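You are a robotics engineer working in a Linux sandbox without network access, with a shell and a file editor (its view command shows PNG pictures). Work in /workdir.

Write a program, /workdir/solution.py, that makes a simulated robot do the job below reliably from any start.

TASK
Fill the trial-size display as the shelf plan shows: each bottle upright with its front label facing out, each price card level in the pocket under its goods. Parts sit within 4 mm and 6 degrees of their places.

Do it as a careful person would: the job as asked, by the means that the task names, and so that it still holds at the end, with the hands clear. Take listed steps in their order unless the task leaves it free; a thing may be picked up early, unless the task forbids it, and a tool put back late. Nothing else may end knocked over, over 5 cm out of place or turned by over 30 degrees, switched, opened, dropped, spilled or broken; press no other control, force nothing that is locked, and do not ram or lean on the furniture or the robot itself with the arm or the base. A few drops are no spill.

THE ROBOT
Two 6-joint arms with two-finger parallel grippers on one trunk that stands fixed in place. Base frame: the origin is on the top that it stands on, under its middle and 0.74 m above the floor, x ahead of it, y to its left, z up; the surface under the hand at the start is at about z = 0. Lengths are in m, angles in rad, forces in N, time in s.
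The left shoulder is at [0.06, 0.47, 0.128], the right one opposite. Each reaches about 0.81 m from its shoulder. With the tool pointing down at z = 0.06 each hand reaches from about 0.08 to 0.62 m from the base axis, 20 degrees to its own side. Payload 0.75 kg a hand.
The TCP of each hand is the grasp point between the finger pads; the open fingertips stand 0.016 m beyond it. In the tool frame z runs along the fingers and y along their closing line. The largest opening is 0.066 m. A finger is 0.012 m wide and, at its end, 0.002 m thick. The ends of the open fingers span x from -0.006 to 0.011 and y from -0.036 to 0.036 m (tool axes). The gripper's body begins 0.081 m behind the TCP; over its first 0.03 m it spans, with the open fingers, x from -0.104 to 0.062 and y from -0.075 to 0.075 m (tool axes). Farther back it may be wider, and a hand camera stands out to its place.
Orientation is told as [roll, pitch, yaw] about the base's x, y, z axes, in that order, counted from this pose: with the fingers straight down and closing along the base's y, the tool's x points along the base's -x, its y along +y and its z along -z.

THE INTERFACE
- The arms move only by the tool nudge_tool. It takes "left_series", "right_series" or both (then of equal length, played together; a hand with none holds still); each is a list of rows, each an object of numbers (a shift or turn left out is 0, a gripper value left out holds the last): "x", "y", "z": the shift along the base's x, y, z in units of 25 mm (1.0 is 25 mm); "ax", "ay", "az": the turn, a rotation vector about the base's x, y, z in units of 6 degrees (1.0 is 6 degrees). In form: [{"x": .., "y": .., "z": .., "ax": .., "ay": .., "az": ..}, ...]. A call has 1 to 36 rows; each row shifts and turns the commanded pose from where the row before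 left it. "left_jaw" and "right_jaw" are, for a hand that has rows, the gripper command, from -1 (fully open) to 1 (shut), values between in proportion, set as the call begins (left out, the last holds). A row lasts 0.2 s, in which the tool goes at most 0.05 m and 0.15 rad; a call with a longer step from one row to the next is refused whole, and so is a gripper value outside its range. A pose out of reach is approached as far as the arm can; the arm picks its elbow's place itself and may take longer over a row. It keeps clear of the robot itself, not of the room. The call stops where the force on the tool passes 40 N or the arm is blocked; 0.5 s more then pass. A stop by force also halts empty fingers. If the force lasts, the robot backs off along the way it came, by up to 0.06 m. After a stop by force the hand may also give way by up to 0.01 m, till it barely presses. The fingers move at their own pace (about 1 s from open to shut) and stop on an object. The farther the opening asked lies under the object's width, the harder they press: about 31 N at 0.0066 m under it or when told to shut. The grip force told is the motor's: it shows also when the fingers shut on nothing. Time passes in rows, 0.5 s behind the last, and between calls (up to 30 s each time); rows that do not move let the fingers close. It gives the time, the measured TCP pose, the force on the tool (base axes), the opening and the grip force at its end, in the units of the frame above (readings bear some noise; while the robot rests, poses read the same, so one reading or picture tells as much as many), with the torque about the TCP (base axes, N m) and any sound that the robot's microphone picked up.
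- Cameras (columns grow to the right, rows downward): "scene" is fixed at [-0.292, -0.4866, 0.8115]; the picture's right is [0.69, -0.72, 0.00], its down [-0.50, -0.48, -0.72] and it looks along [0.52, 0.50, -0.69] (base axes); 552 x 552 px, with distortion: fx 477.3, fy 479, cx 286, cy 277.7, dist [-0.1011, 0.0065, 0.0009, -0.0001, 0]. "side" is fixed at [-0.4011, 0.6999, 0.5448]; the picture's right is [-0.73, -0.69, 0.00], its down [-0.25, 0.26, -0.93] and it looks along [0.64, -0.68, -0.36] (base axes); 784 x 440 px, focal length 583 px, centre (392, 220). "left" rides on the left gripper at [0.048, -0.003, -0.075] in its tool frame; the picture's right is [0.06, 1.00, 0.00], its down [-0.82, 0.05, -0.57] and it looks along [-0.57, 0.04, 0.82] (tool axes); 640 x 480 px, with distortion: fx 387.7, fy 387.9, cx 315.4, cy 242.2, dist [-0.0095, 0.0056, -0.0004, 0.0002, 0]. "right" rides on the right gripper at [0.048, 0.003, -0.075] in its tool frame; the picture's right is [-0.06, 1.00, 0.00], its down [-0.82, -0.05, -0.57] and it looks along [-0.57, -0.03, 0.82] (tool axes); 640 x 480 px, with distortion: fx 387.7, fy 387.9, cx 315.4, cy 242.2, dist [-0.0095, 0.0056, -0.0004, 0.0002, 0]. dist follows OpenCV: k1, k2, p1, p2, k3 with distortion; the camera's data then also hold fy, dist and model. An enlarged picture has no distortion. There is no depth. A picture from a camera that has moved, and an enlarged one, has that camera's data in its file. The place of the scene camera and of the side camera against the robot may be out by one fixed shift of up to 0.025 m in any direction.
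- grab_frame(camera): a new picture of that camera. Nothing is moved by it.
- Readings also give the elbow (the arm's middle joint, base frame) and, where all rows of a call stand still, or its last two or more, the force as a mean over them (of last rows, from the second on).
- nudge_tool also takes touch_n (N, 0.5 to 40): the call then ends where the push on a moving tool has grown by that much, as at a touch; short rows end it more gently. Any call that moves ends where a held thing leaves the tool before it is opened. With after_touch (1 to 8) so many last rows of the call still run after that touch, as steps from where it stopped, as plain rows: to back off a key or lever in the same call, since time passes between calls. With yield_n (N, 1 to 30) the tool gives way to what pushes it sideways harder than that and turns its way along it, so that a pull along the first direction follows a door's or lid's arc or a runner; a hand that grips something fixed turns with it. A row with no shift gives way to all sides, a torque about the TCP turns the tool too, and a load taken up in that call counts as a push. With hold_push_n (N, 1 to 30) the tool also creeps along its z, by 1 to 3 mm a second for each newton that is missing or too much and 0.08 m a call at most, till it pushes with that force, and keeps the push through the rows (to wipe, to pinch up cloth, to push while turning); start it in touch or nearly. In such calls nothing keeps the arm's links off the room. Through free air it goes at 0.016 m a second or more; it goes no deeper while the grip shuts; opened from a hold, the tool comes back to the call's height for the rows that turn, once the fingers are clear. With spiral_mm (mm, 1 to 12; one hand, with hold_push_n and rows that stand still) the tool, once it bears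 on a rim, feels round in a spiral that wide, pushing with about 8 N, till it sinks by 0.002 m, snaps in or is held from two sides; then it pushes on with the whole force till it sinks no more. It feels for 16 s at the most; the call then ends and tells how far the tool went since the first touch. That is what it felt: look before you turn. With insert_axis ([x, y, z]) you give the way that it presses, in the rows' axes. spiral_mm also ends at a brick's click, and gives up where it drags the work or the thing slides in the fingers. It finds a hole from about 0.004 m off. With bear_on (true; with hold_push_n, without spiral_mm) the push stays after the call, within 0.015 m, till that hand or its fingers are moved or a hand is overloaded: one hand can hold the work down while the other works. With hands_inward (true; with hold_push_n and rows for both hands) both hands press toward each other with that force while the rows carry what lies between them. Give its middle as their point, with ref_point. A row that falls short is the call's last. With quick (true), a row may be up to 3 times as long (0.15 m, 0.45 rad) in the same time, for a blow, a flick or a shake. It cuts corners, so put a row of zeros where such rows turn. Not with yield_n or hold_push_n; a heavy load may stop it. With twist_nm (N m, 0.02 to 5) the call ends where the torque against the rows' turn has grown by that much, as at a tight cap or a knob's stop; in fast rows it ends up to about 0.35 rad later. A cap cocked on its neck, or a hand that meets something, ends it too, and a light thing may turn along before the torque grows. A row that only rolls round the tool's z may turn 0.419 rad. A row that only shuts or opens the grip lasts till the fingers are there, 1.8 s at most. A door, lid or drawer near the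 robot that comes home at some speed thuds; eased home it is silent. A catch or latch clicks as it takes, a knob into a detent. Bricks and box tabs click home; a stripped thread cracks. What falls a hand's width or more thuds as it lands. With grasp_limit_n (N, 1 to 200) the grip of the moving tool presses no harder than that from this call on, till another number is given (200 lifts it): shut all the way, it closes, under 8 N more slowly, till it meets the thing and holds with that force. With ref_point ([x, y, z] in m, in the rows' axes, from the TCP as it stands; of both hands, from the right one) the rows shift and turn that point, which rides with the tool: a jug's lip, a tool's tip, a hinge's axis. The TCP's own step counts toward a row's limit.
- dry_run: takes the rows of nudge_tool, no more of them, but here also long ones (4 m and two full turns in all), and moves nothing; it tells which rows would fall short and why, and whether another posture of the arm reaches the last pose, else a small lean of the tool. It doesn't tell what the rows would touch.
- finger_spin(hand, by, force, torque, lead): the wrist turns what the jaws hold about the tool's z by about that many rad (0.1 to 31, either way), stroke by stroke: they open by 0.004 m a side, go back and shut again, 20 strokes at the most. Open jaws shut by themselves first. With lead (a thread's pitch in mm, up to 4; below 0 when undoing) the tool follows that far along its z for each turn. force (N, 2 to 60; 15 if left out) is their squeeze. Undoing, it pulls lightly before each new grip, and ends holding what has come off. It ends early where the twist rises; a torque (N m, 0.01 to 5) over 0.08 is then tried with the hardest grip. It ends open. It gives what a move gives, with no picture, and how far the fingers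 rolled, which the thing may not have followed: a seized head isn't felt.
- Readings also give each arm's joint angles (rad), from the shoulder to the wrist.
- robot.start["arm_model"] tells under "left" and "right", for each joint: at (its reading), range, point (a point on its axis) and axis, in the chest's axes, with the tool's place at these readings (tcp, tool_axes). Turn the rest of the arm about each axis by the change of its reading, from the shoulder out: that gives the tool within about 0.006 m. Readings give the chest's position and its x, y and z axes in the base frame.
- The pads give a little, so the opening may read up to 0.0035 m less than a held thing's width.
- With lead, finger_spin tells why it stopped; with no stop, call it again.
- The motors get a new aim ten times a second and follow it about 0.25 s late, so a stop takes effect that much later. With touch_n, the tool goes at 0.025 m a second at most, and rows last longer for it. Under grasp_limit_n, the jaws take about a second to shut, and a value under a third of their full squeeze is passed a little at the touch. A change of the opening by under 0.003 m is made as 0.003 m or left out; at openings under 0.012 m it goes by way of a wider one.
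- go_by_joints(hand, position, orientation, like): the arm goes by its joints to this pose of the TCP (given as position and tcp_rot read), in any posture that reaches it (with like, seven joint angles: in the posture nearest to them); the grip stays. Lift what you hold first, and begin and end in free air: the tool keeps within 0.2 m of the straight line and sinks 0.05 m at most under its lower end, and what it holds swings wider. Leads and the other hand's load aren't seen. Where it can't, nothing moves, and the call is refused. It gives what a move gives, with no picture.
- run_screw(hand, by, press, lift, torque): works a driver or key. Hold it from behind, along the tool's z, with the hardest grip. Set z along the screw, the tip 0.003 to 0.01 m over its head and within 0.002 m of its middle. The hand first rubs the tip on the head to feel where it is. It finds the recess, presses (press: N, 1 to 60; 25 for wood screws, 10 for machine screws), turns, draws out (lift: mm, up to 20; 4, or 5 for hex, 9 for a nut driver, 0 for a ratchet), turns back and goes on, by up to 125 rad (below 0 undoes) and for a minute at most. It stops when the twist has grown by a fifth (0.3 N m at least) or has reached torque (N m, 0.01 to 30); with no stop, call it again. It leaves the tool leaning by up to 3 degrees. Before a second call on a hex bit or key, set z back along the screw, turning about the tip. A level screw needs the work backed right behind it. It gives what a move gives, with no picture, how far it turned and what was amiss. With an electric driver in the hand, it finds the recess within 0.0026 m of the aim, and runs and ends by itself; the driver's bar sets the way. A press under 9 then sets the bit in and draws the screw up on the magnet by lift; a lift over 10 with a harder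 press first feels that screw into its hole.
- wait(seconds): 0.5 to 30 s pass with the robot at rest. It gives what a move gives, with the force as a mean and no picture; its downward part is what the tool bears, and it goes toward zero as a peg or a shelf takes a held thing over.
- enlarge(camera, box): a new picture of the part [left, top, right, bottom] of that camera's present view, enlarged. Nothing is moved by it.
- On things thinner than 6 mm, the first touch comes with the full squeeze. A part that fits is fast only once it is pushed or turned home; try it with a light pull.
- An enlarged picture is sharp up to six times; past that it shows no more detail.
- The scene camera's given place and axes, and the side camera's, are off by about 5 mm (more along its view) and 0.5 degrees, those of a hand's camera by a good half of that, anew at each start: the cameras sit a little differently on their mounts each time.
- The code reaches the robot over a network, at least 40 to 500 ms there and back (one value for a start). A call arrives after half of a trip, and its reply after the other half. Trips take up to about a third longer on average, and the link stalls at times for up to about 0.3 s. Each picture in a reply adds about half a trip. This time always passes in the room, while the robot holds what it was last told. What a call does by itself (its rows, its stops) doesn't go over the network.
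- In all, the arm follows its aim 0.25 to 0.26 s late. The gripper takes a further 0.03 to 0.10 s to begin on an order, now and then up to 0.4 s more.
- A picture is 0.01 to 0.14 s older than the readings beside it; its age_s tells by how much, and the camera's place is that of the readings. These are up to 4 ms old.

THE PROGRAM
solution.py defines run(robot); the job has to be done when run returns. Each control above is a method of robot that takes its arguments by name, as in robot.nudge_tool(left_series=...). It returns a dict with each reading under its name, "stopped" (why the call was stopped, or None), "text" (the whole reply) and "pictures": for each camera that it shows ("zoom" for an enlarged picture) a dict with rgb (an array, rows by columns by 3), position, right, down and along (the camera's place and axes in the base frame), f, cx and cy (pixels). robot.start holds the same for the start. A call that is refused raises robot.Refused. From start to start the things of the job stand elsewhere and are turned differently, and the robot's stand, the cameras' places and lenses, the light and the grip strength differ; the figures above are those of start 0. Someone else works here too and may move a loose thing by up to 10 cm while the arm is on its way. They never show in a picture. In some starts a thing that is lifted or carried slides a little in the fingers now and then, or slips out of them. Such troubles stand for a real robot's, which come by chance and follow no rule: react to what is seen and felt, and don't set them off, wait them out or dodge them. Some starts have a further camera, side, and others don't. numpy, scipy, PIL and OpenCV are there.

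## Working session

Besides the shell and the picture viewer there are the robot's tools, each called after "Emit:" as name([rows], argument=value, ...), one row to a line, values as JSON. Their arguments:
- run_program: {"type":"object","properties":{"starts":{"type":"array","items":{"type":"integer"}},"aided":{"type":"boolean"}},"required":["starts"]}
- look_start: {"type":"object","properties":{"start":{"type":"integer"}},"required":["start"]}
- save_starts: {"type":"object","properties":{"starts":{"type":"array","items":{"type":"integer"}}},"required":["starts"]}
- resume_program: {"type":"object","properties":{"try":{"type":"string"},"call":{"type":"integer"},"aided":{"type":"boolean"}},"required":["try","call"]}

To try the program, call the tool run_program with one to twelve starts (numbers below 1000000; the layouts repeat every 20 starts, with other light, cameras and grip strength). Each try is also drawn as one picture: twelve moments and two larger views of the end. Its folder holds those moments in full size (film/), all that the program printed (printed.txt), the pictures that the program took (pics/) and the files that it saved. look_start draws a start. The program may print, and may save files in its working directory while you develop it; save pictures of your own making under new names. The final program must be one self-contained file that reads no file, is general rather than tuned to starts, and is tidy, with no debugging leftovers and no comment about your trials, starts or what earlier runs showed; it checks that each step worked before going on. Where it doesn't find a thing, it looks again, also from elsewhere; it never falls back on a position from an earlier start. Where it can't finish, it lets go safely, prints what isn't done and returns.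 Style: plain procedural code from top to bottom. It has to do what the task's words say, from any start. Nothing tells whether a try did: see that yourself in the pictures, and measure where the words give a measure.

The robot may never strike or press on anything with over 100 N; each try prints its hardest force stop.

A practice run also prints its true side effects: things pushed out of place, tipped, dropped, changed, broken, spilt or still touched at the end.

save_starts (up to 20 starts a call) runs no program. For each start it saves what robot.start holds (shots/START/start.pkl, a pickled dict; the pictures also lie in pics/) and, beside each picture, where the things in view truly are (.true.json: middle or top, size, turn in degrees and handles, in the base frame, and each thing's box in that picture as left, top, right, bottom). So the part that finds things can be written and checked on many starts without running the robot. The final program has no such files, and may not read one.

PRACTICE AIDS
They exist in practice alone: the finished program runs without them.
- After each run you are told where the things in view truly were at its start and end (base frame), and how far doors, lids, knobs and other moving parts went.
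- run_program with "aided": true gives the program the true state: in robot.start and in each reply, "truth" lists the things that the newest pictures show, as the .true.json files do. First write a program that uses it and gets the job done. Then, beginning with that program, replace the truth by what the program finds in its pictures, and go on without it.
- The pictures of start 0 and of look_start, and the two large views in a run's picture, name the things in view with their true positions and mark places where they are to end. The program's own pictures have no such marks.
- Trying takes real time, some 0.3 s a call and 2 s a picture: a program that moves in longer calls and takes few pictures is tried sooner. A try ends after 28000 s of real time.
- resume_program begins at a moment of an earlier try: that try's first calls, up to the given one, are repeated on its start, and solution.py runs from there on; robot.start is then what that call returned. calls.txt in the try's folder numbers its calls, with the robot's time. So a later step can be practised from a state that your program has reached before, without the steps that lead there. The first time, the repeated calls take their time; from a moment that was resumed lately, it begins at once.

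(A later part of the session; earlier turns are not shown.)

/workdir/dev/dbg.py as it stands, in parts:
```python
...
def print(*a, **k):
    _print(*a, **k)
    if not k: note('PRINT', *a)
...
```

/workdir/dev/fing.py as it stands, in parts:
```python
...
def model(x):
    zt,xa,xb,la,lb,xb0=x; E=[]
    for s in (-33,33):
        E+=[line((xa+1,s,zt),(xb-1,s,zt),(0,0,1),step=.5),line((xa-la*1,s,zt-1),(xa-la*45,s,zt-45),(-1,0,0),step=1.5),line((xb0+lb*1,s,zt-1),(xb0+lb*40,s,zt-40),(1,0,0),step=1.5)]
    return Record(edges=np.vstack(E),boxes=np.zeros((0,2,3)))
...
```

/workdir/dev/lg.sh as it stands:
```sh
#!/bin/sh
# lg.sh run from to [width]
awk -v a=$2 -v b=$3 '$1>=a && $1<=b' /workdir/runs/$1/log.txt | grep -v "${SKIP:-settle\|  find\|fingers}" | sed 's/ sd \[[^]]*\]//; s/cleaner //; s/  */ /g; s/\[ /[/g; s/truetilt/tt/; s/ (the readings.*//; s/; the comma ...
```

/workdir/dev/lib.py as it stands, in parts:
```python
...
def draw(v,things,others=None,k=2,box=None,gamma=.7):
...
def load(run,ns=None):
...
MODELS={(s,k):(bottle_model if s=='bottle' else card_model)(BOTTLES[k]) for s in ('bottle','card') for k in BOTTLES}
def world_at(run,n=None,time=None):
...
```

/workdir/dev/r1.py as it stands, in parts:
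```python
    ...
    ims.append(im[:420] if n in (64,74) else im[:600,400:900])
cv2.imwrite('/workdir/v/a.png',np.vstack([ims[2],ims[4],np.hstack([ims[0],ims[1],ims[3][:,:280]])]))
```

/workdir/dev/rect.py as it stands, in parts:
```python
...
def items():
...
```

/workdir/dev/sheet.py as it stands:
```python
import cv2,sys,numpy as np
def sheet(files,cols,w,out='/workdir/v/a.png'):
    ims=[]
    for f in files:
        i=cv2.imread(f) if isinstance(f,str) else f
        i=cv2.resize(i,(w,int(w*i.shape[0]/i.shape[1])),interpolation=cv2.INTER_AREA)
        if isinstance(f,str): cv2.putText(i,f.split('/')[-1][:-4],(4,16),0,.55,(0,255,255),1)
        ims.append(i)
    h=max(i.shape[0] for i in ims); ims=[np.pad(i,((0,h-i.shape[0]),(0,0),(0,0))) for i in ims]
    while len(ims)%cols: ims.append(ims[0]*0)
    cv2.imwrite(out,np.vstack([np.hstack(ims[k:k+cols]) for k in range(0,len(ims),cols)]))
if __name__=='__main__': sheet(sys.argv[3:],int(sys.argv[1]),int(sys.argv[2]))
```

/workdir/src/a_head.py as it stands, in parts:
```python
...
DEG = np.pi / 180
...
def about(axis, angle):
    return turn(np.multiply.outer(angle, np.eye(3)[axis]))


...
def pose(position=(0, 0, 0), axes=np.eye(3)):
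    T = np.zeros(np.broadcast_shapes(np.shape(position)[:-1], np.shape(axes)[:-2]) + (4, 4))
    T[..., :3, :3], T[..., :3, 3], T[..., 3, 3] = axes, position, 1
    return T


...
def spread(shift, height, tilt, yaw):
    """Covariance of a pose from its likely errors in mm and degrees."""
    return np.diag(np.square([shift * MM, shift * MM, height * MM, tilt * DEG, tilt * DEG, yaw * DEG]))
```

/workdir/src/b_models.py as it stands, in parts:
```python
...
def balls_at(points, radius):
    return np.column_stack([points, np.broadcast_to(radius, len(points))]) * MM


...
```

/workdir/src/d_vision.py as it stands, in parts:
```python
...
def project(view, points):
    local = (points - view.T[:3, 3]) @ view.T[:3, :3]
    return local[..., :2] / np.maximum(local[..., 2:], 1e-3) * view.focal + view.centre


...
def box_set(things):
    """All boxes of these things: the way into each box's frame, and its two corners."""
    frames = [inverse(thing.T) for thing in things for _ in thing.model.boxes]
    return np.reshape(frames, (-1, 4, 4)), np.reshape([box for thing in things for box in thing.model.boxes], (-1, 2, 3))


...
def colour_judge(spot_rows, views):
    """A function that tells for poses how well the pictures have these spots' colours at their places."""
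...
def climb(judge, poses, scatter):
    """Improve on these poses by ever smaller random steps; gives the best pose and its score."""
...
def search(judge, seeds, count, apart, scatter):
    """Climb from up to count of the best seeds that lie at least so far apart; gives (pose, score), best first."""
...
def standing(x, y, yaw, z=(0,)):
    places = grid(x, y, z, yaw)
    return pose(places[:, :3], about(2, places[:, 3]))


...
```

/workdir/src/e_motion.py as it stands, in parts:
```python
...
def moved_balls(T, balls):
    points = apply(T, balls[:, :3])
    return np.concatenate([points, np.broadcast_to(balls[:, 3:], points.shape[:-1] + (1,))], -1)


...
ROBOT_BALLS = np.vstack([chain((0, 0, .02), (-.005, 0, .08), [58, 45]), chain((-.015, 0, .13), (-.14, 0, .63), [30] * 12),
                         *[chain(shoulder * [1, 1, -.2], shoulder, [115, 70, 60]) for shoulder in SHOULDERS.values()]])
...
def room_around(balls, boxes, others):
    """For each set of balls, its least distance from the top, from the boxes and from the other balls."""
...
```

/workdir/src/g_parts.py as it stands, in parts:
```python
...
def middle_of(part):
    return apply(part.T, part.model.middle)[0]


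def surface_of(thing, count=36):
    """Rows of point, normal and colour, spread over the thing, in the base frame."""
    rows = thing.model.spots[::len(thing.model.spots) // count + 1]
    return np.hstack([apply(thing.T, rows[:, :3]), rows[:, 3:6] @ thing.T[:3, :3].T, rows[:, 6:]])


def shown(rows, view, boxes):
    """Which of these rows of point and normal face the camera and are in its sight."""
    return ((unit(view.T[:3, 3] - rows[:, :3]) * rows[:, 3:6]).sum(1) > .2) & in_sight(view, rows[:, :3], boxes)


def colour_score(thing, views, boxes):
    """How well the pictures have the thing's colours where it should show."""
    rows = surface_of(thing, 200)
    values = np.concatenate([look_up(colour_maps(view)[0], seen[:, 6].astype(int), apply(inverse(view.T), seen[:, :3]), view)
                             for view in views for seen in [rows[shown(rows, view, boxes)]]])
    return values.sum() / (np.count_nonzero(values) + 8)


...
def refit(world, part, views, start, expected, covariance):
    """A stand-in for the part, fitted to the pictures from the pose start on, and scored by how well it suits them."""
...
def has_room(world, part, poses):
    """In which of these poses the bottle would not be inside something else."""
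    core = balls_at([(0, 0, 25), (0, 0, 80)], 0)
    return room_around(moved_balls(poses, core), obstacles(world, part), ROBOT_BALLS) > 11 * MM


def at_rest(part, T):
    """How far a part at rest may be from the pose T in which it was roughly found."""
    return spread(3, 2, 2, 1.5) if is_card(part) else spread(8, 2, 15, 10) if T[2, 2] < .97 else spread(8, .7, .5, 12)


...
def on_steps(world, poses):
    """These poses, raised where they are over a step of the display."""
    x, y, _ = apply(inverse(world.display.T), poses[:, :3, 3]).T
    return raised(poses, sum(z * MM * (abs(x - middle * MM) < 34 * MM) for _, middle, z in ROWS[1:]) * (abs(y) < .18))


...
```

Emit:
run_program(starts=[105,117,100,102,103,107], aided=true)

```text
start 105: the program ran to its end; ended at 1877 s after 968 calls; force stops 1, the hardest at 41 N; side effects: none; picture: runs/015_start105/film.png
truly, at the start (base frame, m): trial floor cleaner bottle middle [0.266, -0.212, 0.073], turned -68.0 degrees; trial floor cleaner bottle middle [0.382, 0.424, 0.073], turned -113.0 degrees; trial floor cleaner price card middle [0.202, 0.084, 0.031], turned -90.0 degrees; trial disinfectant bottle middle [0.223, 0.352, 0.023], turned 18.0 degrees; trial disinfectant bottle middle [0.481, -0.186, 0.066], turned 179.0 degrees; trial disinfectant price card middle [0.202, 0.268, 0.031], turned -90.0 degrees; trial toilet cleaner bottle middle [0.391, -0.091, 0.075], turned -109.0 degrees; trial toilet cleaner bottle middle [0.284, 0.387, 0.075], turned -91.0 degrees; trial toilet cleaner price card middle [0.202, -0.008, 0.031], turned -90.0 degrees; trial bathroom cleaner bottle middle [0.322, -0.11, 0.073], turned -6.0 degrees; trial bathroom cleaner bottle middle [0.47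, 0.42, 0.073], turned -14.0 degrees; trial bathroom cleaner price card middle [0.202, 0.176, 0.031], turned -90.0 degrees; lavender tester bottle middle [0.3, -0.305, 0.046], turned -78.0 degrees; lime tester bottle middle [0.38, -0.305, 0.046], turned -110.0 degrees; sandal tester bottle middle [0.22, -0.305, 0.046], turned -82.0 degrees; shelf plan middle [0.571, 0.138, 0.133], turned -80.0 degrees
truly, at the end (base frame, m): trial floor cleaner bottle middle [0.332, 0.265, 0.115], turned -90.0 degrees; trial floor cleaner bottle middle [0.399, 0.264, 0.145], turned -90.0 degrees; trial floor cleaner price card middle [0.281, 0.265, 0.038], turned -90.0 degrees; trial disinfectant bottle middle [0.227, 0.353, 0.023], turned 19.0 degrees; trial disinfectant bottle middle [0.481, -0.186, 0.066], turned 179.0 degrees; trial disinfectant price card middle [0.28, 0.176, 0.038], turned -90.0 degrees; trial toilet cleaner bottle middle [0.33, 0.086, 0.117], turned -90.0 degrees; trial toilet cleaner bottle middle [0.399, 0.086, 0.147], turned -90.0 degrees; trial toilet cleaner price card middle [0.28, 0.084, 0.038], turned -90.0 degrees; trial bathroom cleaner bottle middle [0.399, -0.005, 0.145], turned -89.0 degrees; trial bathroom cleaner bottle middle [0.33, -0.006, 0.115], turned -89.0 degrees; trial bathroom cleaner price card middle [0.28, -0.005, 0.038], turned -90.0 degrees; tester card middle [0.201, -0.56, 0.033], turned -90.0 degrees; green spray cap middle [0.235, -0.38, 0.013], turned -90.0 degrees; sandal tester bottle middle [0.22, -0.305, 0.046], turned -82.0 degrees; orange spray cap middle [0.295, -0.38, 0.013], turned -90.0 degrees
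pick: the left arm stopped: stopped in row 5 (left hand): the force on the tool passed its limit at 41 N (the readin
Not done: the disinfectant bottle in the back row.
Not done: the disinfectant bottle in the front row.
cpu 174 pics 314 calls 968 time 1876.2

start 117: the program ran to its end; ended at 3270 s after 1782 calls; force stops 0; side effects: none; picture: runs/015_start117/film.png
truly, at the start (base frame, m): trial floor cleaner bottle middle [0.145, -0.008, 0.073], turned -59.0 degrees; trial floor cleaner bottle middle [0.389, 0.417, 0.073], turned -126.0 degrees; trial floor cleaner price card middle [0.202, 0.134, 0.031], turned -90.0 degrees; trial disinfectant bottle middle [0.23, 0.439, 0.023], turned 151.0 degrees; trial disinfectant bottle middle [0.541, -0.087, 0.066], turned 97.0 degrees; trial disinfectant price card middle [0.202, 0.318, 0.031], turned -90.0 degrees; trial toilet cleaner bottle middle [0.37, -0.131, 0.075], turned -106.0 degrees; trial toilet cleaner bottle middle [0.307, 0.452, 0.075], turned 100.0 degrees; trial toilet cleaner price card middle [0.202, 0.042, 0.031], turned -90.0 degrees; trial bathroom cleaner bottle middle [0.278, -0.041, 0.073], turned 103.0 degrees; trial bathroom cleaner bottle middle [0.499, 0.476, 0.073], turned -136.0 degrees; trial bathroom cleaner price card middle [0.202, 0.226, 0.031], turned -90.0 degrees; shelf plan middle [0.56, 0.185, 0.133], turned -95.0 degrees; lavender tester bottle middle [0.3, -0.255, 0.046], turned -78.0 degrees; sandal tester bottle middle [0.22, -0.255, 0.046], turned -82.0 degrees; lime tester bottle middle [0.38, -0.255, 0.046], turned -110.0 degrees
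truly, at the end (base frame, m): trial floor cleaner bottle middle [0.331, 0.315, 0.115], turned -90.0 degrees; trial floor cleaner bottle middle [0.399, 0.314, 0.145], turned -90.0 degrees; trial floor cleaner price card middle [0.28, 0.315, 0.038], turned -90.0 degrees; trial disinfectant bottle middle [0.398, 0.224, 0.138], turned -91.0 degrees; trial disinfectant bottle middle [0.329, 0.224, 0.108], turned -90.0 degrees; trial disinfectant price card middle [0.28, 0.225, 0.038], turned -90.0 degrees; trial toilet cleaner bottle middle [0.33, 0.136, 0.117], turned -89.0 degrees; trial toilet cleaner bottle middle [0.396, 0.136, 0.147], turned -91.0 degrees; trial toilet cleaner price card middle [0.281, 0.134, 0.038], turned -90.0 degrees; trial bathroom cleaner bottle middle [0.33, 0.045, 0.115], turned -90.0 degrees; trial bathroom cleaner bottle middle [0.397, 0.046, 0.145], turned -90.0 degrees; trial bathroom cleaner price card middle [0.28, 0.045, 0.038], turned -89.0 degrees; tester card middle [0.201, -0.51, 0.033], turned -90.0 degrees; green spray cap middle [0.235, -0.33, 0.013], turned -90.0 degrees; green scent cartridge middle [0.24, -0.7, 0.026], turned -90.0 degrees; orange spray cap middle [0.295, -0.33, 0.013], turned -90.0 degrees
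pick: the disinfectant card is not to be seen where it was
pick: the disinfectant card is not to be seen where it was
pick: the disinfectant card is not to be seen where it was
pick: the bathroom cleaner bottle is not to be seen where it was
pick: the bathroom cleaner bottle is not to be seen where it was
pick: the bathroom cleaner bottle is not to be seen where it was
pick: the disinfectant bottle is not where it was
pick: the disinfectant bottle is not to be seen where it was
pick: the disinfectant bottle is not to be seen where it was
pick: the disinfectant bottle is not where it was
pick: the disinfectant bottle is not where it was
pick: the disinfectant bottle is not to be seen where it was
pick: the disinfectant bottle is not where it was
deliver: the disinfectant bottle is not to be seen in the fingers
deliver: the disinfectant bottle is not to be seen in the fingers
cpu 538 pics 644 calls 1782 time 3269.8

start 100: the program did not end by itself; ended at 736 s after 325 calls; force stops 0; side effects: trial bath is still touched; picture: runs/015_start100/film.png
truly, at the start (base frame, m): trial floor cleaner bottle middle [0.073, -0.242, 0.073], turned 119.0 degrees; trial floor cleaner bottle middle [0.37, 0.285, 0.073], turned 94.0 degrees; trial floor cleaner price card middle [0.202, -0.066, 0.031], turned -90.0 degrees; trial disinfectant bottle middle [0.191, 0.272, 0.066], turned 12.0 degrees; trial disinfectant bottle middle [0.458, -0.311, 0.066], turned 177.0 degrees; trial disinfectant price card middle [0.202, 0.118, 0.031], turned -90.0 degrees; trial toilet cleaner bottle middle [0.369, -0.335, 0.075], turned -107.0 degrees; trial toilet cleaner bottle middle [0.3, 0.245, 0.075], turned -74.0 degrees; trial toilet cleaner price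 card middle [0.202, -0.158, 0.031], turned -90.0 degrees; trial bathroom cleaner bottle middle [0.238, -0.175, 0.073], turned 92.0 degrees; trial bathroom cleaner bottle middle [0.471, 0.286, 0.073], turned -152.0 degrees; trial bathroom cleaner price card middle [0.202, 0.026, 0.031], turned -90.0 degrees; lavender tester bottle middle [0.3, -0.455, 0.046], turned -78.0 degrees; lime tester bottle middle [0.38, -0.455, 0.046], turned -110.0 degrees; sandal tester bottle middle [0.22, -0.455, 0.046], turned -82.0 degrees; shelf plan middle [0.612, -0.023, 0.133], turned -90.0 degrees
truly, at the end (base frame, m): trial floor cleaner bottle middle [0.073, -0.242, 0.073], turned 119.0 degrees; trial floor cleaner bottle middle [0.37, 0.285, 0.073], turned 94.0 degrees; trial floor cleaner price card middle [0.28, 0.116, 0.038], turned -90.0 degrees; trial disinfectant bottle middle [0.191, 0.272, 0.066], turned 12.0 degrees; trial disinfectant bottle middle [0.458, -0.311, 0.066], turned 177.0 degrees; trial disinfectant price card middle [0.28, 0.025, 0.038], turned -90.0 degrees; trial toilet cleaner bottle middle [0.369, -0.335, 0.075], turned -107.0 degrees; trial toilet cleaner bottle middle [0.3, 0.245, 0.075], turned -74.0 degrees; trial toilet cleaner price card middle [0.202, -0.158, 0.031], turned -90.0 degrees; trial bathroom cleaner bottle middle [0.238, -0.177, 0.098], turned 92.0 degrees; trial bathroom cleaner bottle middle [0.471, 0.286, 0.073], turned -152.0 degrees; trial bathroom cleaner price card middle [0.28, -0.156, 0.038], turned -90.0 degrees; sandal tester bottle middle [0.22, -0.455, 0.046], turned -82.0 degrees; lavender tester bottle middle [0.3, -0.455, 0.046], turned -78.0 degrees; lime tester bottle middle [0.38, -0.455, 0.046], turned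 -110.0 degrees; orange spray cap middle [0.295, -0.53, 0.013], turned -90.0 degrees

start 102: the program ran to its end; ended at 4358 s after 2589 calls; force stops 0; side effects: none; picture: runs/015_start102/film.png
truly, at the start (base frame, m): trial floor cleaner bottle middle [0.118, -0.145, 0.073], turned -69.0 degrees; trial floor cleaner bottle middle [0.384, 0.3, 0.073], turned -73.0 degrees; trial floor cleaner price card middle [0.202, -0.016, 0.031], turned -90.0 degrees; trial disinfectant bottle middle [0.122, 0.198, 0.066], turned 71.0 degrees; trial disinfectant bottle middle [0.525, -0.259, 0.066], turned -158.0 degrees; trial disinfectant price card middle [0.202, 0.168, 0.031], turned -90.0 degrees; trial toilet cleaner bottle middle [0.369, -0.256, 0.075], turned 44.0 degrees; trial toilet cleaner bottle middle [0.28, 0.309, 0.075], turned -96.0 degrees; trial toilet cleaner price card middle [0.202, -0.108, 0.031], turned -90.0 degrees; trial bathroom cleaner bottle middle [0.21, -0.196, 0.073], turned 78.0 degrees; trial bathroom cleaner bottle middle [0.466, 0.289, 0.073], turned -96.0 degrees; trial bathroom cleaner price card middle [0.202, 0.076, 0.031], turned -90.0 degrees; shelf plan middle [0.59, 0.03, 0.133], turned -86.0 degrees; lavender tester bottle middle [0.3, -0.405, 0.046], turned -78.0 degrees; sandal tester bottle middle [0.22, -0.405, 0.046], turned -82.0 degrees; lime tester bottle middle [0.38, -0.405, 0.046], turned -110.0 degrees
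truly, at the end (base frame, m): trial floor cleaner bottle middle [0.33, 0.165, 0.115], turned -90.0 degrees; trial floor cleaner bottle middle [0.399, 0.165, 0.145], turned -91.0 degrees; trial floor cleaner price card middle [0.28, 0.164, 0.038], turned -90.0 degrees; trial disinfectant bottle middle [0.396, 0.075, 0.138], turned -90.0 degrees; trial disinfectant bottle middle [0.329, 0.073, 0.108], turned -90.0 degrees; trial disinfectant price card middle [0.28, 0.075, 0.038], turned -90.0 degrees; trial toilet cleaner bottle middle [0.398, -0.014, 0.147], turned -90.0 degrees; trial toilet cleaner bottle middle [0.331, -0.013, 0.117], turned -90.0 degrees; trial toilet cleaner price card middle [0.28, -0.014, 0.038], turned -90.0 degrees; trial bathroom cleaner bottle middle [0.399, -0.104, 0.145], turned -90.0 degrees; trial bathroom cleaner bottle middle [0.331, -0.105, 0.115], turned -90.0 degrees; trial bathroom cleaner price card middle [0.281, -0.104, 0.038], turned -90.0 degrees; sandal tester bottle middle [0.22, -0.405, 0.046], turned -82.0 degrees; green spray cap middle [0.235, -0.48, 0.013], turned -90.0 degrees; lavender tester bottle middle [0.3, -0.405, 0.046], turned -78.0 degrees; tester card middle [0.201, -0.66, 0.033], turned -90.0 degrees
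deliver: the disinfectant bottle does not go where it should
deliver: the disinfectant bottle does not go where it should
deliver: the disinfectant bottle does not go where it should
pick: the left arm stopped: out of reach
pick: the disinfectant bottle is not where it was
deliver: the disinfectant bottle is not to be seen in the fingers
deliver: the disinfectant bottle is not to be seen in the fingers
deliver: the disinfectant bottle is not to be seen in the fingers
cpu 486 pics 802 calls 2589 time 4357.4

start 103: the program ran to its end; ended at 1988 s after 1093 calls; force stops 0; side effects: none; picture: runs/015_start103/film.png
truly, at the start (base frame, m): trial floor cleaner bottle middle [0.21, -0.209, 0.073], turned -57.0 degrees; trial floor cleaner bottle middle [0.386, 0.381, 0.073], turned 141.0 degrees; trial floor cleaner price card middle [0.202, 0.034, 0.031], turned -90.0 degrees; trial disinfectant bottle middle [0.078, 0.223, 0.066], turned 68.0 degrees; trial disinfectant bottle middle [0.498, -0.204, 0.066], turned 174.0 degrees; trial disinfectant price card middle [0.202, 0.218, 0.031], turned -90.0 degrees; trial toilet cleaner bottle middle [0.368, -0.222, 0.075], turned -134.0 degrees; trial toilet cleaner bottle middle [0.283, 0.34, 0.075], turned -95.0 degrees; trial toilet cleaner price card middle [0.202, -0.058, 0.031], turned -90.0 degrees; trial bathroom cleaner bottle middle [0.246, -0.114, 0.073], turned 74.0 degrees; trial bathroom cleaner bottle middle [0.471, 0.371, 0.073], turned -157.0 degrees; trial bathroom cleaner price card middle [0.202, 0.126, 0.031], turned -90.0 degrees; lime tester bottle middle [0.38, -0.355, 0.046], turned -110.0 degrees; lavender tester bottle middle [0.3, -0.355, 0.046], turned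 -78.0 degrees; purple spray cap middle [0.355, -0.43, 0.013], turned -90.0 degrees; sandal tester bottle middle [0.22, -0.355, 0.046], turned -82.0 degrees
truly, at the end (base frame, m): trial floor cleaner bottle middle [0.33, 0.214, 0.115], turned -90.0 degrees; trial floor cleaner bottle middle [0.398, 0.214, 0.145], turned -91.0 degrees; trial floor cleaner price card middle [0.281, 0.214, 0.038], turned -90.0 degrees; trial disinfectant bottle middle [0.078, 0.223, 0.066], turned 68.0 degrees; trial disinfectant bottle middle [0.398, 0.125, 0.138], turned -90.0 degrees; trial disinfectant price card middle [0.28, 0.124, 0.038], turned -90.0 degrees; trial toilet cleaner bottle middle [0.33, 0.036, 0.117], turned -90.0 degrees; trial toilet cleaner bottle middle [0.398, 0.036, 0.147], turned -90.0 degrees; trial toilet cleaner price card middle [0.28, 0.035, 0.038], turned -90.0 degrees; trial bathroom cleaner bottle middle [0.399, -0.054, 0.145], turned -90.0 degrees; trial bathroom cleaner bottle middle [0.328, -0.056, 0.115], turned -89.0 degrees; trial bathroom cleaner price card middle [0.281, -0.054, 0.038], turned -90.0 degrees; tester card middle [0.201, -0.61, 0.033], turned -90.0 degrees; green spray cap middle [0.235, -0.43, 0.013], turned -90.0 degrees; sandal tester bottle middle [0.22, -0.355, 0.046], turned -82.0 degrees; orange spray cap middle [0.295, -0.43, 0.013], turned -90.0 degrees
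Not done: the disinfectant bottle in the front row.
cpu 201 pics 363 calls 1093 time 1988.0

start 107: the program ran to its end; ended at 1766 s after 1135 calls; force stops 0; side effects: none; picture: runs/015_start107/film.png
truly, at the start (base frame, m): trial floor cleaner bottle middle [0.166, -0.202, 0.073], turned -82.0 degrees; trial floor cleaner bottle middle [0.361, 0.336, 0.073], turned 104.0 degrees; trial floor cleaner price card middle [0.202, 0.034, 0.031], turned -90.0 degrees; trial disinfectant bottle middle [0.251, 0.221, 0.066], turned 42.0 degrees; trial disinfectant bottle middle [0.46, -0.224, 0.066], turned 165.0 degrees; trial disinfectant price card middle [0.202, 0.218, 0.031], turned -90.0 degrees; trial toilet cleaner bottle middle [0.374, -0.206, 0.075], turned -146.0 degrees; trial toilet cleaner bottle middle [0.284, 0.369, 0.075], turned -81.0 degrees; trial toilet cleaner price card middle [0.202, -0.058, 0.031], turned -90.0 degrees; trial bathroom cleaner bottle middle [0.244, -0.192, 0.073], turned 83.0 degrees; trial bathroom cleaner bottle middle [0.485, 0.392, 0.073], turned -154.0 degrees; trial bathroom cleaner price card middle [0.202, 0.126, 0.031], turned -90.0 degrees; lavender tester bottle middle [0.3, -0.355, 0.046], turned -78.0 degrees; sandal tester bottle middle [0.22, -0.355, 0.046], turned -82.0 degrees; lime tester bottle middle [0.38, -0.355, 0.046], turned -110.0 degrees; shelf plan middle [0.596, 0.08, 0.133], turned -94.0 degrees
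truly, at the end (base frame, m): trial floor cleaner bottle middle [0.33, 0.214, 0.115], turned -90.0 degrees; trial floor cleaner bottle middle [0.398, 0.215, 0.145], turned -90.0 degrees; trial floor cleaner price card middle [0.281, 0.215, 0.038], turned -90.0 degrees; trial disinfectant bottle middle [0.399, 0.125, 0.138], turned -90.0 degrees; trial disinfectant bottle middle [0.329, 0.124, 0.108], turned -91.0 degrees; trial disinfectant price card middle [0.28, 0.126, 0.038], turned -90.0 degrees; trial toilet cleaner bottle middle [0.329, 0.035, 0.117], turned -90.0 degrees; trial toilet cleaner bottle middle [0.397, 0.034, 0.147], turned -90.0 degrees; trial toilet cleaner price card middle [0.28, 0.035, 0.038], turned -90.0 degrees; trial bathroom cleaner bottle middle [0.398, -0.054, 0.145], turned -89.0 degrees; trial bathroom cleaner bottle middle [0.33, -0.056, 0.115], turned -89.0 degrees; trial bathroom cleaner price card middle [0.28, -0.055, 0.038], turned -90.0 degrees; tester card middle [0.201, -0.61, 0.033], turned -90.0 degrees; sandal tester bottle middle [0.22, -0.355, 0.046], turned -82.0 degrees; green spray cap middle [0.235, -0.43, 0.013], turned -90.0 degrees; orange spray cap middle [0.295, -0.43, 0.013], turned -90.0 degrees
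pick: the left arm cannot get there
pick: the left arm cannot get there
cpu 120 pics 408 calls 1135 time 1765.8
```

```bash
cd /workdir; ls runs/015_start100 | grep -v "^im"; cat runs/015_start100/printed.txt | tail; tail -5 runs/015_start100/calls.txt | cut -c1-250; SKIP=xxx dev/lg.sh 015_start100 700 800; echo; dev/lg.sh 015_start100 0 700 | grep "CARRY\|watch\|AGAIN"
```

```text
calls.txt
film
film.png
log.txt
pics
printed.txt
solution.py
321 726.5 s nudge_tool
322 729.3 s nudge_tool
323 731.5 s nudge_tool
324 733.4 s nudge_tool
325 736.3 s nudge_tool
707 fingers 66.0 -> 65.6 0.1
716 settle 1 [-10.3 2.8 -4.8 -1.6 0.7 0.3] [-0.6 1. -0. -0.1 -0. 0.1] [-1.5, -0.1, -2.3]
720 locate bathroom bottle im97-100 score 0.86 q 0.70 col 0.51 front -0.1 at [233.7 -180.5 -0.8] -178 tilt 0 | err [-0.1 -1. 0.2] yaw -0 tt 0 moved [-0. 0.1 -0.2 -0.1 0.1 0.3] ri74/120 sc99/131 le124/178 si141/192
724 fingers 46.0 -> 45.6 0.0
726 settle 1 [2.4 0.8 30.8 0. 0.1 -0.2] [0.9 0.3 -0.6 -0.1 0. 0.2] [1.4, 2.3, 0.1]
729 settle 1 [0.9 0.3 21.4 -0.1 0. 0.2] [-0.2 -0. 0.5 0.1 -0.1 -0. ] [0.4, -0.6, -0.8]
732 settle 1 [-0.2 -0. 3.5 0.1 -0.1 -0. ] [-0.2 0.4 0.1 -0.1 -0.1 -0.1] [0.6, 2.0, -0.7]
733 fingers 0.0 -> 23.1 33.3

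192 CARRY call 53 floor card left cost 3.8 [197.1 -71.4 3.8] -> [274.7 110.9 11.3] az 90 pitch -0 cpu 0.0
318 AGAIN bathroom bottle
362 watch [4.5 3.7 3.9 4.5 2.4 2.3 2.3 2.3]
362 CARRY call 130 disinfectant card right cost 2.9 [196. 113.8 3.8] -> [275.2 20.9 11.3] az 90 pitch 15 cpu 0.0
492 AGAIN disinfectant bottle
492 watch [4.4 2.9 3.1 4.6 3.1 6.5 1.9 3.2]
492 CARRY call 203 bathroom card left cost 7.0 [196.9 21.2 3.5] -> [276.3 -159.1 11.3] az 90 pitch -30 cpu 0.0
672 AGAIN toilet bottle
694 watch [3.5 4.1 1. 0.4 0.4 0.4 0.6 -0.8]
694 CARRY call 308 bathroom bottle right cost 0.7 [233.7 -180.6 -0.6] -> [392.9 -158.4 71.2] az 0 pitch 7 cpu 0.0
```

```bash
cd /workdir; SKIP="settle\|fingers" dev/lg.sh 015_start103 0 260 170; dev/lg.sh 015_start103 0 7000 120 | grep "CARRY\|AGAIN"
```

```text
46 survey [('scene', True), ('right', True), ('left', True), ('side', True), ('left', True), ('left', True), ('right', True), ('right', True)] [345. 82.6] -0.1 [array([-4
46 find floor bottle False im1-8 score 0.84 q 0.58 col 0.42 front 1.2 at [379.3 384.6 0.6] -129 tilt 0 | err [0.5 1.3 1.5] yaw 0 tt 0 cpu 2.3
46 find floor bottle False im1-8 score 0.75 q 0.47 col 0.45 front 1.1 at [200.7 -207.2 -0.5] 34 tilt 0 | err [-0.4 -1.2 0.4] yaw 1 tt 0 cpu 2.7
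46 find toilet bottle False im1-8 score 0.78 q 0.46 col 0.42 front 1.1 at [358.2 -221.6 -0.4] -43 tilt 0 | err [-0.9 -2.1 0.6] yaw 1 tt 0 cpu 2.7
46 find toilet bottle False im1-8 score 0.69 q 0.44 col 0.40 front 0.2 at [274.4 342.4 -0.4] -6 tilt 0 | err [-0.7 0.2 0.6] yaw -1 tt 0 cpu 3.3
46 find bathroom bottle False im1-8 score 0.78 q 0.58 col 0.44 front 0.6 at [237.3 -111.9 -0.5] 164 tilt 0 | err [-0.1 -1. 0.4] yaw 0 tt 0 cpu 2.5
46 find bathroom bottle False im1-8 score 0.74 q 0.59 col 0.31 front 0.9 at [463.6 373.9 0.6] -67 tilt 0 | err [-0.2 0.5 1.5] yaw 0 tt 0 cpu 2.5
46 find disinfectant bottle False im1-8 score 0.91 q 0.76 col 0.61 front 2.1 at [489.2 -202.8 0.3] -97 tilt 0 | err [-0.2 -1. 1.2] yaw -1 tt 0 cpu 1.1
46 find disinfectant bottle False im1-8 score 0.27 q 0.18 col 0.13 front 1.2 at [336.1 74.9 41.9] 139 tilt 1 | err [267.3 -150.4 42.8] yaw -19 tt 0 cpu 6.1
94 find disinfectant bottle False im1-10 score 0.29 q 0.27 col 0.18 front 0.2 at [76.1 239.8 18.1] 57 tilt 85 | err [-23.3 -45.2 -41.2] yaw -101 tt 0 cpu 7.2
132 find disinfectant bottle False im1-12 score 0.23 q 0.18 col 0.08 front 0.8 at [337.2 84.3 40.5] 153 tilt 0 | err [267.5 -141.3 41.4] yaw -5 tt 0 cpu 8.6
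163 find disinfectant bottle False im1-14 score 0.22 q 0.18 col 0.08 front 0.8 at [337.6 84.6 40.6] 153 tilt 0 | err [267.7 -141. 41.5] yaw -5 tt 0 cpu 9.4
200 find disinfectant bottle False nothing cpu 10.4
239 find disinfectant bottle False im1-18 score 0.08 q 0.14 col 0.05 front -0.4 at [341.6 82. 42.1] -0 tilt 0 | err [272.2 -143.9 43. ] yaw -158 tt 0 cpu 11.3
239 locate floor bottle im1-18 score 0.80 q 0.54 col 0.42 front 1.2 at [378.9 383.8 0.7] -129 tilt 1 | err [0.2 0.8 1.6] yaw -0 tt 0 moved [-0.4 -0.8 0.1 -0.2 0. -0.3] sc
239 locate floor bottle im1-18 score 0.94 q 0.56 col 0.66 front 1.1 at [200.9 -206.8 -1.2] 33 tilt 0 | err [-0.5 -0.9 -0.3] yaw 0 tt 0 moved [0.2 0.4 -0.7 0.1 -0.2 -0.6] 
239 locate toilet bottle im1-18 score 0.77 q 0.46 col 0.38 front 2.0 at [357.8 -220.8 -0.6] -43 tilt 0 | err [-1.2 -1.4 0.4] yaw 1 tt 0 moved [-0.3 0.8 -0.2 0.1 0. -0.5] 
239 find toilet bottle True im1-18 score 0.70 q 0.43 col 0.38 front 0.6 at [274.6 342.1 -0.8] -6 tilt 0 | err [-0.6 -0.1 0.2] yaw -1 tt 0 cpu 3.5
239 locate toilet bottle im1-18 score 0.70 q 0.43 col 0.38 front 0.6 at [274.5 342. -0.9] -6 tilt 0 | err [-0.6 -0.1 0.1] yaw -1 tt 0 moved [0.1 -0.3 -0.5 -0. -0.1 0. ] s
296 CARRY call 73 floor card left cost 3.7 [192.1 36.5 4.1] -> [272.6 217.8 11.3] az 90 pitch -0 cpu 0.0
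393 AGAIN bathroom bottle
413 AGAIN bathroom bottle
433 CARRY call 143 disinfectant card left cost 2.7 [192.2 219.1 4.6] -> [272.4 127.8 11.3] az 90 pitch -0 cpu 0.0
512 AGAIN bathroom bottle
530 AGAIN bathroom bottle
552 CARRY call 207 toilet card left cost 4.2 [190.2 -56.5 4.7] -> [272.2 37.8 11.3] az 90 pitch -7 cpu 0.0
639 AGAIN bathroom bottle
657 CARRY call 270 bathroom card left cost 3.5 [192.6 128.2 4.1] -> [272. -52.2 11.3] az 90 pitch -7 cpu 0.0
738 AGAIN bathroom bottle
756 CARRY call 331 floor bottle left cost 0.8 [378.9 383.8 0.7] -> [389.2 217.6 71.2] az -15 pitch 7 cpu 3.4
856 AGAIN toilet bottle
873 CARRY call 399 disinfectant bottle right cost 3.6 [488.3 -202.3 0.5] -> [120. 4.2 0. ] az 45 pitch 7 cpu 2.1
945 CARRY call 449 toilet bottle left cost 1.7 [274.5 342.1 -1. ] -> [388.8 37.6 71.2] az -45 pitch 15 cpu 0.0
1080 AGAIN bathroom bottle
1101 CARRY call 553 bathroom bottle right cost 1.4 [237.5 -111.4 -1.2] -> [388.6 -52.4 71.2] az 30 pitch 15 cpu 0.0
1272 AGAIN floor bottle
1292 AGAIN toilet bottle
1301 AGAIN bathroom bottle
1319 CARRY call 689 disinfectant bottle left cost 0.9 [119.9 3.5 -0.8] -> [389. 127.6 71.2] az -75 pitch 7 cpu 0.0
1424 AGAIN bathroom bottle
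1443 CARRY call 770 floor bottle right cost 3.4 [201.6 -207.7 -1. ] -> [120. 4.2 0. ] az -30 pitch -0 cpu 3.3
1514 AGAIN bathroom bottle
1528 CARRY call 822 toilet bottle right cost 2.0 [358.9 -220.5 -0.2] -> [320.8 37.7 41. ] az 45 pitch 22 cpu 0.0
1639 AGAIN floor bottle
1655 AGAIN bathroom bottle
1668 CARRY call 911 bathroom bottle left cost 2.3 [463.6 373.7 -0.3] -> [320.6 -52.3 41. ] az -45 pitch 22 cpu 0.0
1751 CARRY call 966 floor bottle left cost 0.8 [119.1 3.8 -0.1] -> [321.2 217.7 41. ] az -0 pitch 7 cpu 0.0
1890 AGAIN floor card
```

```bash
cd /workdir; dmesg 2>/dev/null | tail -3; cd dev; cat > t1.py <<'EOF'
from lib import *
V=load('015_start103',range(1,19))
T=pose((.078-.0084,.223+.0026,0),about(2,158*DEG)); p=Record(model=MODELS['bottle','disinfectant'],T=T)
ims=[]
for n,v in V.items():
    u=project(v,middle_of(p)); 
    s=shown(surface_of(p),v,box_set([])).sum()
    print(n,v.name,u,s,'%.2f'%colour_score(p,[v],box_set([])))
    if 0<u[0]<v.rgb.shape[1] and 0<u[1]<v.rgb.shape[0] and len(ims)<8:
        im=cv2.getRectSubPix(draw(v,[p],k=2),(320,320),tuple(map(float,u*2))); cv2.putText(im,'%d %s'%(n,v.name),(5,20),0,.6,(0,255,255),2); ims.append(im)
while len(ims)<8: ims.append(0*ims[0])
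cv2.imwrite('/workdir/v/a.png',cv2.vconcat([cv2.hconcat(ims[:4]),cv2.hconcat(ims[4:])]))
print(has_room(world_at('015_start103',n=18),p,T[None]), room_around(moved_balls(T[None],balls_at([(0, 0, 25), (0, 0, 80)], 0)),box_set([]),ROBOT_BALLS))
EOF
python3 t1.py
```

```text
1 scene [356.7  334.51] 12 0.33
2 right [546.81 367.35] 0 0.00
3 left [142.77 193.55] 0 0.00
4 side [280.3  264.73] 9 -0.08
5 left [288.45 -27.8 ] 0 -0.03
6 left [ 90.93 256.62] 0 0.00
7 right [802.21  47.71] 0 0.00
8 right [456.6  376.57] 12 0.35
9 left [277.28 415.38] 8 0.41
10 right [ -17572.2  -141795.09] 0 0.00
11 left [914.14  28.76] 0 0.00
12 right [507.54 466.94] 7 0.50
13 left [-83.84 476.28] 0 0.00
14 right [-254.8  304. ] 0 0.00
15 left [ 548.31 -203.04] 0 0.00
16 right [623.97 815.74] 0 0.00
17 left [1028.77  -36.31] 0 0.00
18 right [645.99 468.46] 0 0.00
[ True] [0.03]
```

View /workdir/v/a.png

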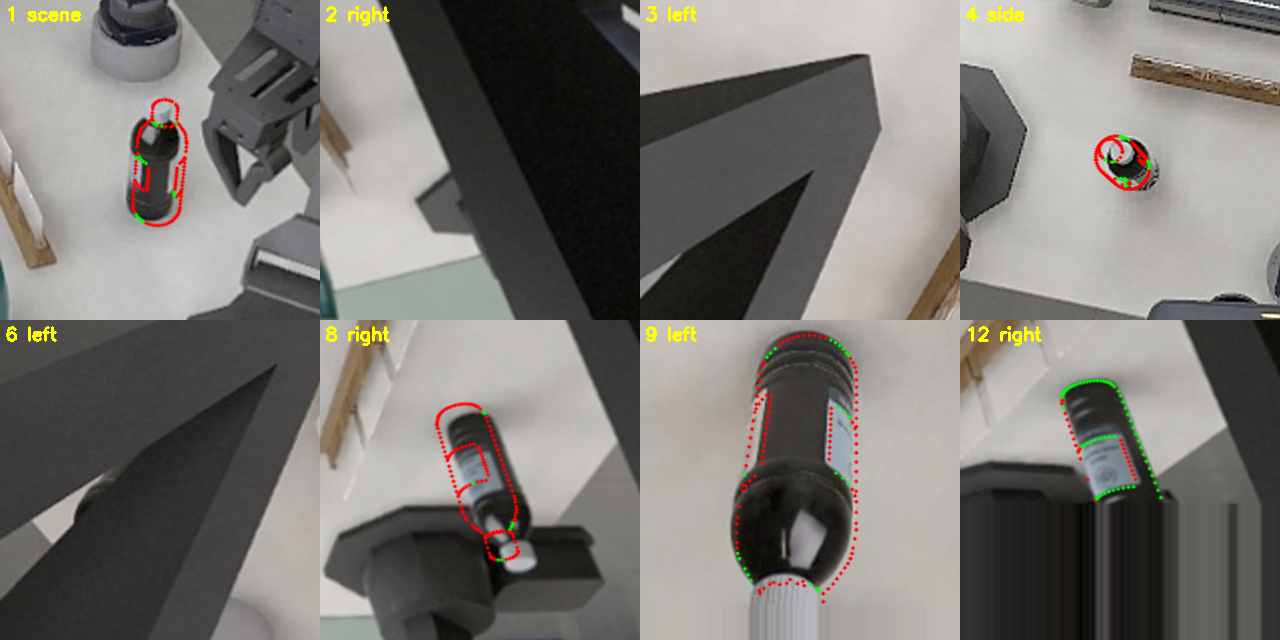

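```bash
cd /workdir; dev/lg.sh 015_start105 0 520 190 | grep -v "watch"| cut -c1-190 | grep "disinf\|STOP\|PRINT"; dev/lg.sh 015_start105 0 5000 150 | grep "NO CARRY" | uniq -c
```

```text
141 locate disinfectant bottle im1-8 score 0.90 q 0.74 col 0.62 front 2.4 at [488.8 -181. 0.8] -91 tilt 1 | err [0.6 -1.7 1.7] yaw -1 tt 0 moved [0.1 0. 0.3 0. -0.2 -0. ] sc111/156 ri126/164
141 locate disinfectant bottle im1-8 score 0.75 q 0.72 col 0.34 front 2.8 at [204.2 418.7 21.9] 108 tilt 90 | err [0.7 -0.1 -0.5] yaw -0 tt 90 moved [-0. -0.1 -0. 0. 0.1 0.1] sc116/169 ri112
173 CARRY call 48 disinfectant bottle left cost 15.7 [204.2 418.7 21.9] -> [105. 241. 0.] az 165 pitch -75 cpu 1.2
200 locate disinfectant bottle im15-18 score 0.86 q 0.75 col 0.52 front 2.7 at [203.8 418.4 21.9] 109 tilt 90 | err [0.4 -0.3 -0.4] yaw 0 tt 90 moved [-0.4 -0.3 -0. 0.3 -0.9 0.1] le110/150 s
221 STOP call 68 stopped in row 5 (left hand): the force on the tool passed its limit at 41 N
221 PRINT pick: the left arm stopped: stopped in row 5 (left hand): the force on the tool passed its limit at 41 N (the readin
239 AGAIN disinfectant bottle
239 locate disinfectant bottle im19-22 score 0.75 q 0.72 col 0.35 front 1.8 at [205.8 419.5 22.2] 110 tilt 90 | err [-0.5 0.1 0.1] yaw 0 tt 90 moved [2. 1.1 0.3 -2.3 6.1 1. ] sc116/164 ri105
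305 CARRY call 102 disinfectant card left cost 2.6 [204.2 271.8 4.4] -> [283.9 179.9 11.3] az 91 pitch -0 cpu 0.0
326 locate disinfectant card im31-32 score 0.73 q 0.69 col 0.40 front 1.0 at [205. 271.5 4.3] 0 tilt 3 | err [-0.5 -0.4 -0.2] yaw -0 tt 2 moved [0.8 -0.3 -0.1 -0.1 -1.3 0.5] le41/52 sc136/19
360 held1 disinfectant card im33-34 score 0.86 q 0.79 col 0.52 front 1.0 at [284.5 178.5 60.7] 1 tilt 0 | err [0.4 -0.5 0.2] yaw 0 tt 0 moved [0.9 0.4 -0.6 0.4 0.1 0.3] le13/18 ri248/304
372 held1 disinfectant card im35-36 score 0.89 q 0.81 col 0.56 front 1.0 at [283.2 179.7 46. ] 0 tilt 0 | err [0. -0.2 0.5] yaw -0 tt 0 moved [-0.2 -0.1 -0.2 -0.1 0.1 -0.1] le11/18 ri258/304
378 held1 disinfectant card im37-38 score 0.91 q 0.83 col 0.55 front 1.0 at [283.7 179.8 33.4] 0 tilt 0 | err [0.6 -0.1 -0.1] yaw -0 tt 1 moved [0.4 0.2 0.3 0.1 -0.2 -0. ] le12/18 ri261/304
395 locate disinfectant card im39-41 score 0.90 q 0.82 col 0.57 front 1.0 at [283.2 180.3 11.2] 1 tilt 0 | err [-0.2 -0.5 -0.3] yaw 0 tt 0 moved [-0.7 0.5 -0.1 -0.1 -0.4 0.2] le48/52 sc28/44
      9 954 NO CARRY bottle disinfectant 1
     10 954 NO CARRY bottle disinfectant 2
```

```bash
cd /workdir; SKIP=xxx dev/lg.sh 015_start105 196 240 150 | grep -v "  find"; cd dev; cat > t2.py <<'EOF'
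from lib import *
import time
V=load('015_start103',range(1,9)); w=world_at('015_start103',n=9)
L=pickle.load(open('/workdir/runs/015_start103/log.pkl','rb'))
for d in L[:8]: V[d['n']].T=d['T1']; V[d['n']].covariance=d['cov1']
T=pose((.078-.0084,.223+.0026,0),about(2,158*DEG)); p=Record(sort='bottle',model=MODELS['bottle','disinfectant'],T=T)
views=list(V.values())
J=colour_judge(p.model.spots,views)
x,y=np.arange(.03,.63,.012),np.arange(-.56,.6,.012)
seeds=on_steps(w,standing(x,y,np.arange(0,180,30)*DEG)); seeds=seeds[has_room(w,p,seeds)]
print('true',J(T[None],True),J(T[None],False),climb(J,T[None],spread(7,0,0,12))[1],[(v.n,colour_judge(p.model.spots,[v])(T[None],False).round(2)) for v in views])
for t,s in search(J,seeds,14,.04,spread(7,0,0,12)): print(t[:3,3],'%.2f'%s, '%.2f'%refit(w,p,views,t,t,at_rest(p,t)).score)
EOF
python3 t2.py
```

```text
198 settle 0 [-2.6 1.3 0.2 0.1 -0.2 0. ] [-2.6 1.3 0.2 0.1 -0.2 0. ] [2.0, -2.1, 0.2]
200 locate disinfectant bottle im15-18 score 0.86 q 0.75 col 0.52 front 2.7 at [203.8 418.4 21.9] 109 tilt 90 | err [0.4 -0.3 -0.4] yaw 0 tt 90 moved 
204 fingers 34.0 -> 34.0 0.0
206 settle 1 [1.8 -5.9 29.1 -0.4 0.5 0. ] [-0.2 -0.2 1.1 0. -0.1 -0.1] [0.9, -1.8, -1.0]
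211 settle 2 [-0.2 -0.2 23.1 0. -0.1 -0.1] [-1.6 -0.2 0.5 0.1 0.1 0.3] [-3.5, 1.0, 5.0]
221 STOP call 68 stopped in row 5 (left hand): the force on the tool passed its limit at 41 N
221 PRINT pick: the left arm stopped: stopped in row 5 (left hand): the force on the tool passed its limit at 41 N (the readin
239 AGAIN disinfectant bottle
239 locate disinfectant bottle im19-22 score 0.75 q 0.72 col 0.35 front 1.8 at [205.8 419.5 22.2] 110 tilt 90 | err [-0.5 0.1 0.1] yaw 0 tt 90 moved [
true [-0.12] [0.39] 0.4417948609192102 [(1, array([0.29])), (2, array([0.])), (3, array([0.])), (4, array([0.12])), (5, array([0.])), (6, array([0.])), (7, array([0.])), (8, array([0.38]))]
[ 0.49 -0.21  0.  ] 0.54 0.00
[ 0.49 -0.2   0.  ] 0.54 0.00
[0.03 0.54 0.  ] 0.51 0.00
[0.04 0.56 0.  ] 0.43 0.00
[ 0.41 -0.08  0.  ] 0.28 0.00
[ 0.41 -0.08  0.  ] 0.27 0.00
[ 0.4  -0.08  0.  ] 0.26 0.00
[0.34 0.08 0.04] 0.17 0.10
[0.34 0.08 0.04] 0.16 0.26
[0.34 0.11 0.04] 0.14 0.08
[0.35 0.03 0.04] 0.13 0.00
[0.34 0.12 0.04] 0.12 0.23
[ 0.36 -0.09  0.04] 0.05 0.00
[0.34 0.08 0.07] 0.05 0.12
```

```bash
cd /workdir; ls runs/015_start105/film | head -20; grep -n "" runs/015_start105/calls.txt | sed -n 60,72p; grep "STOP" runs/015_start105/log.txt | cut -c1-900; cd dev; cat > t1.py <<'EOF'
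from lib import *
V=load('015_start105',[15,16,17,18])
cv2.imwrite('/workdir/v/a.png',cv2.vconcat([cv2.hconcat([cv2.resize((255*(V[n].rgb[...,::-1]/255)**.7).astype(np.uint8),(640,480)) for n in r]) for r in ((15,16),(17,18))]))
EOF
python3 t1.py
```

```text
00_0s.png
01_42s.png
02_164s.png
03_240s.png
04_395s.png
05_590s.png
06_882s.png
07_1066s.png
08_1266s.png
09_1474s.png
10_1783s.png
11_1877s.png
60:60 203.6 s nudge_tool
61:61 206.2 s nudge_tool
62:62 208.6 s nudge_tool
63:63 210.6 s nudge_tool
64:64 212.8 s nudge_tool
65:65 214.8 s nudge_tool
66:66 216.8 s nudge_tool
67:67 219.0 s nudge_tool
68:68 220.6 s nudge_tool
69:69 224.3 s nudge_tool
70:70 226.9 s nudge_tool
71:71 234.9 s nudge_tool
72:72 236.4 s nudge_tool
221 STOP call 68 stopped in row 5 (left hand): the force on the tool passed its limit at 41 N (the readings are from after the stop); the commanded pose is now the measured one [('left_contact_force', [-2.6, 0.1, 3.3]), ('left_gripper_force', 0.1), ('right_contact_force', [0.0, 0.2, -2.0]), ('right_gripper_force', 0.2)]
```

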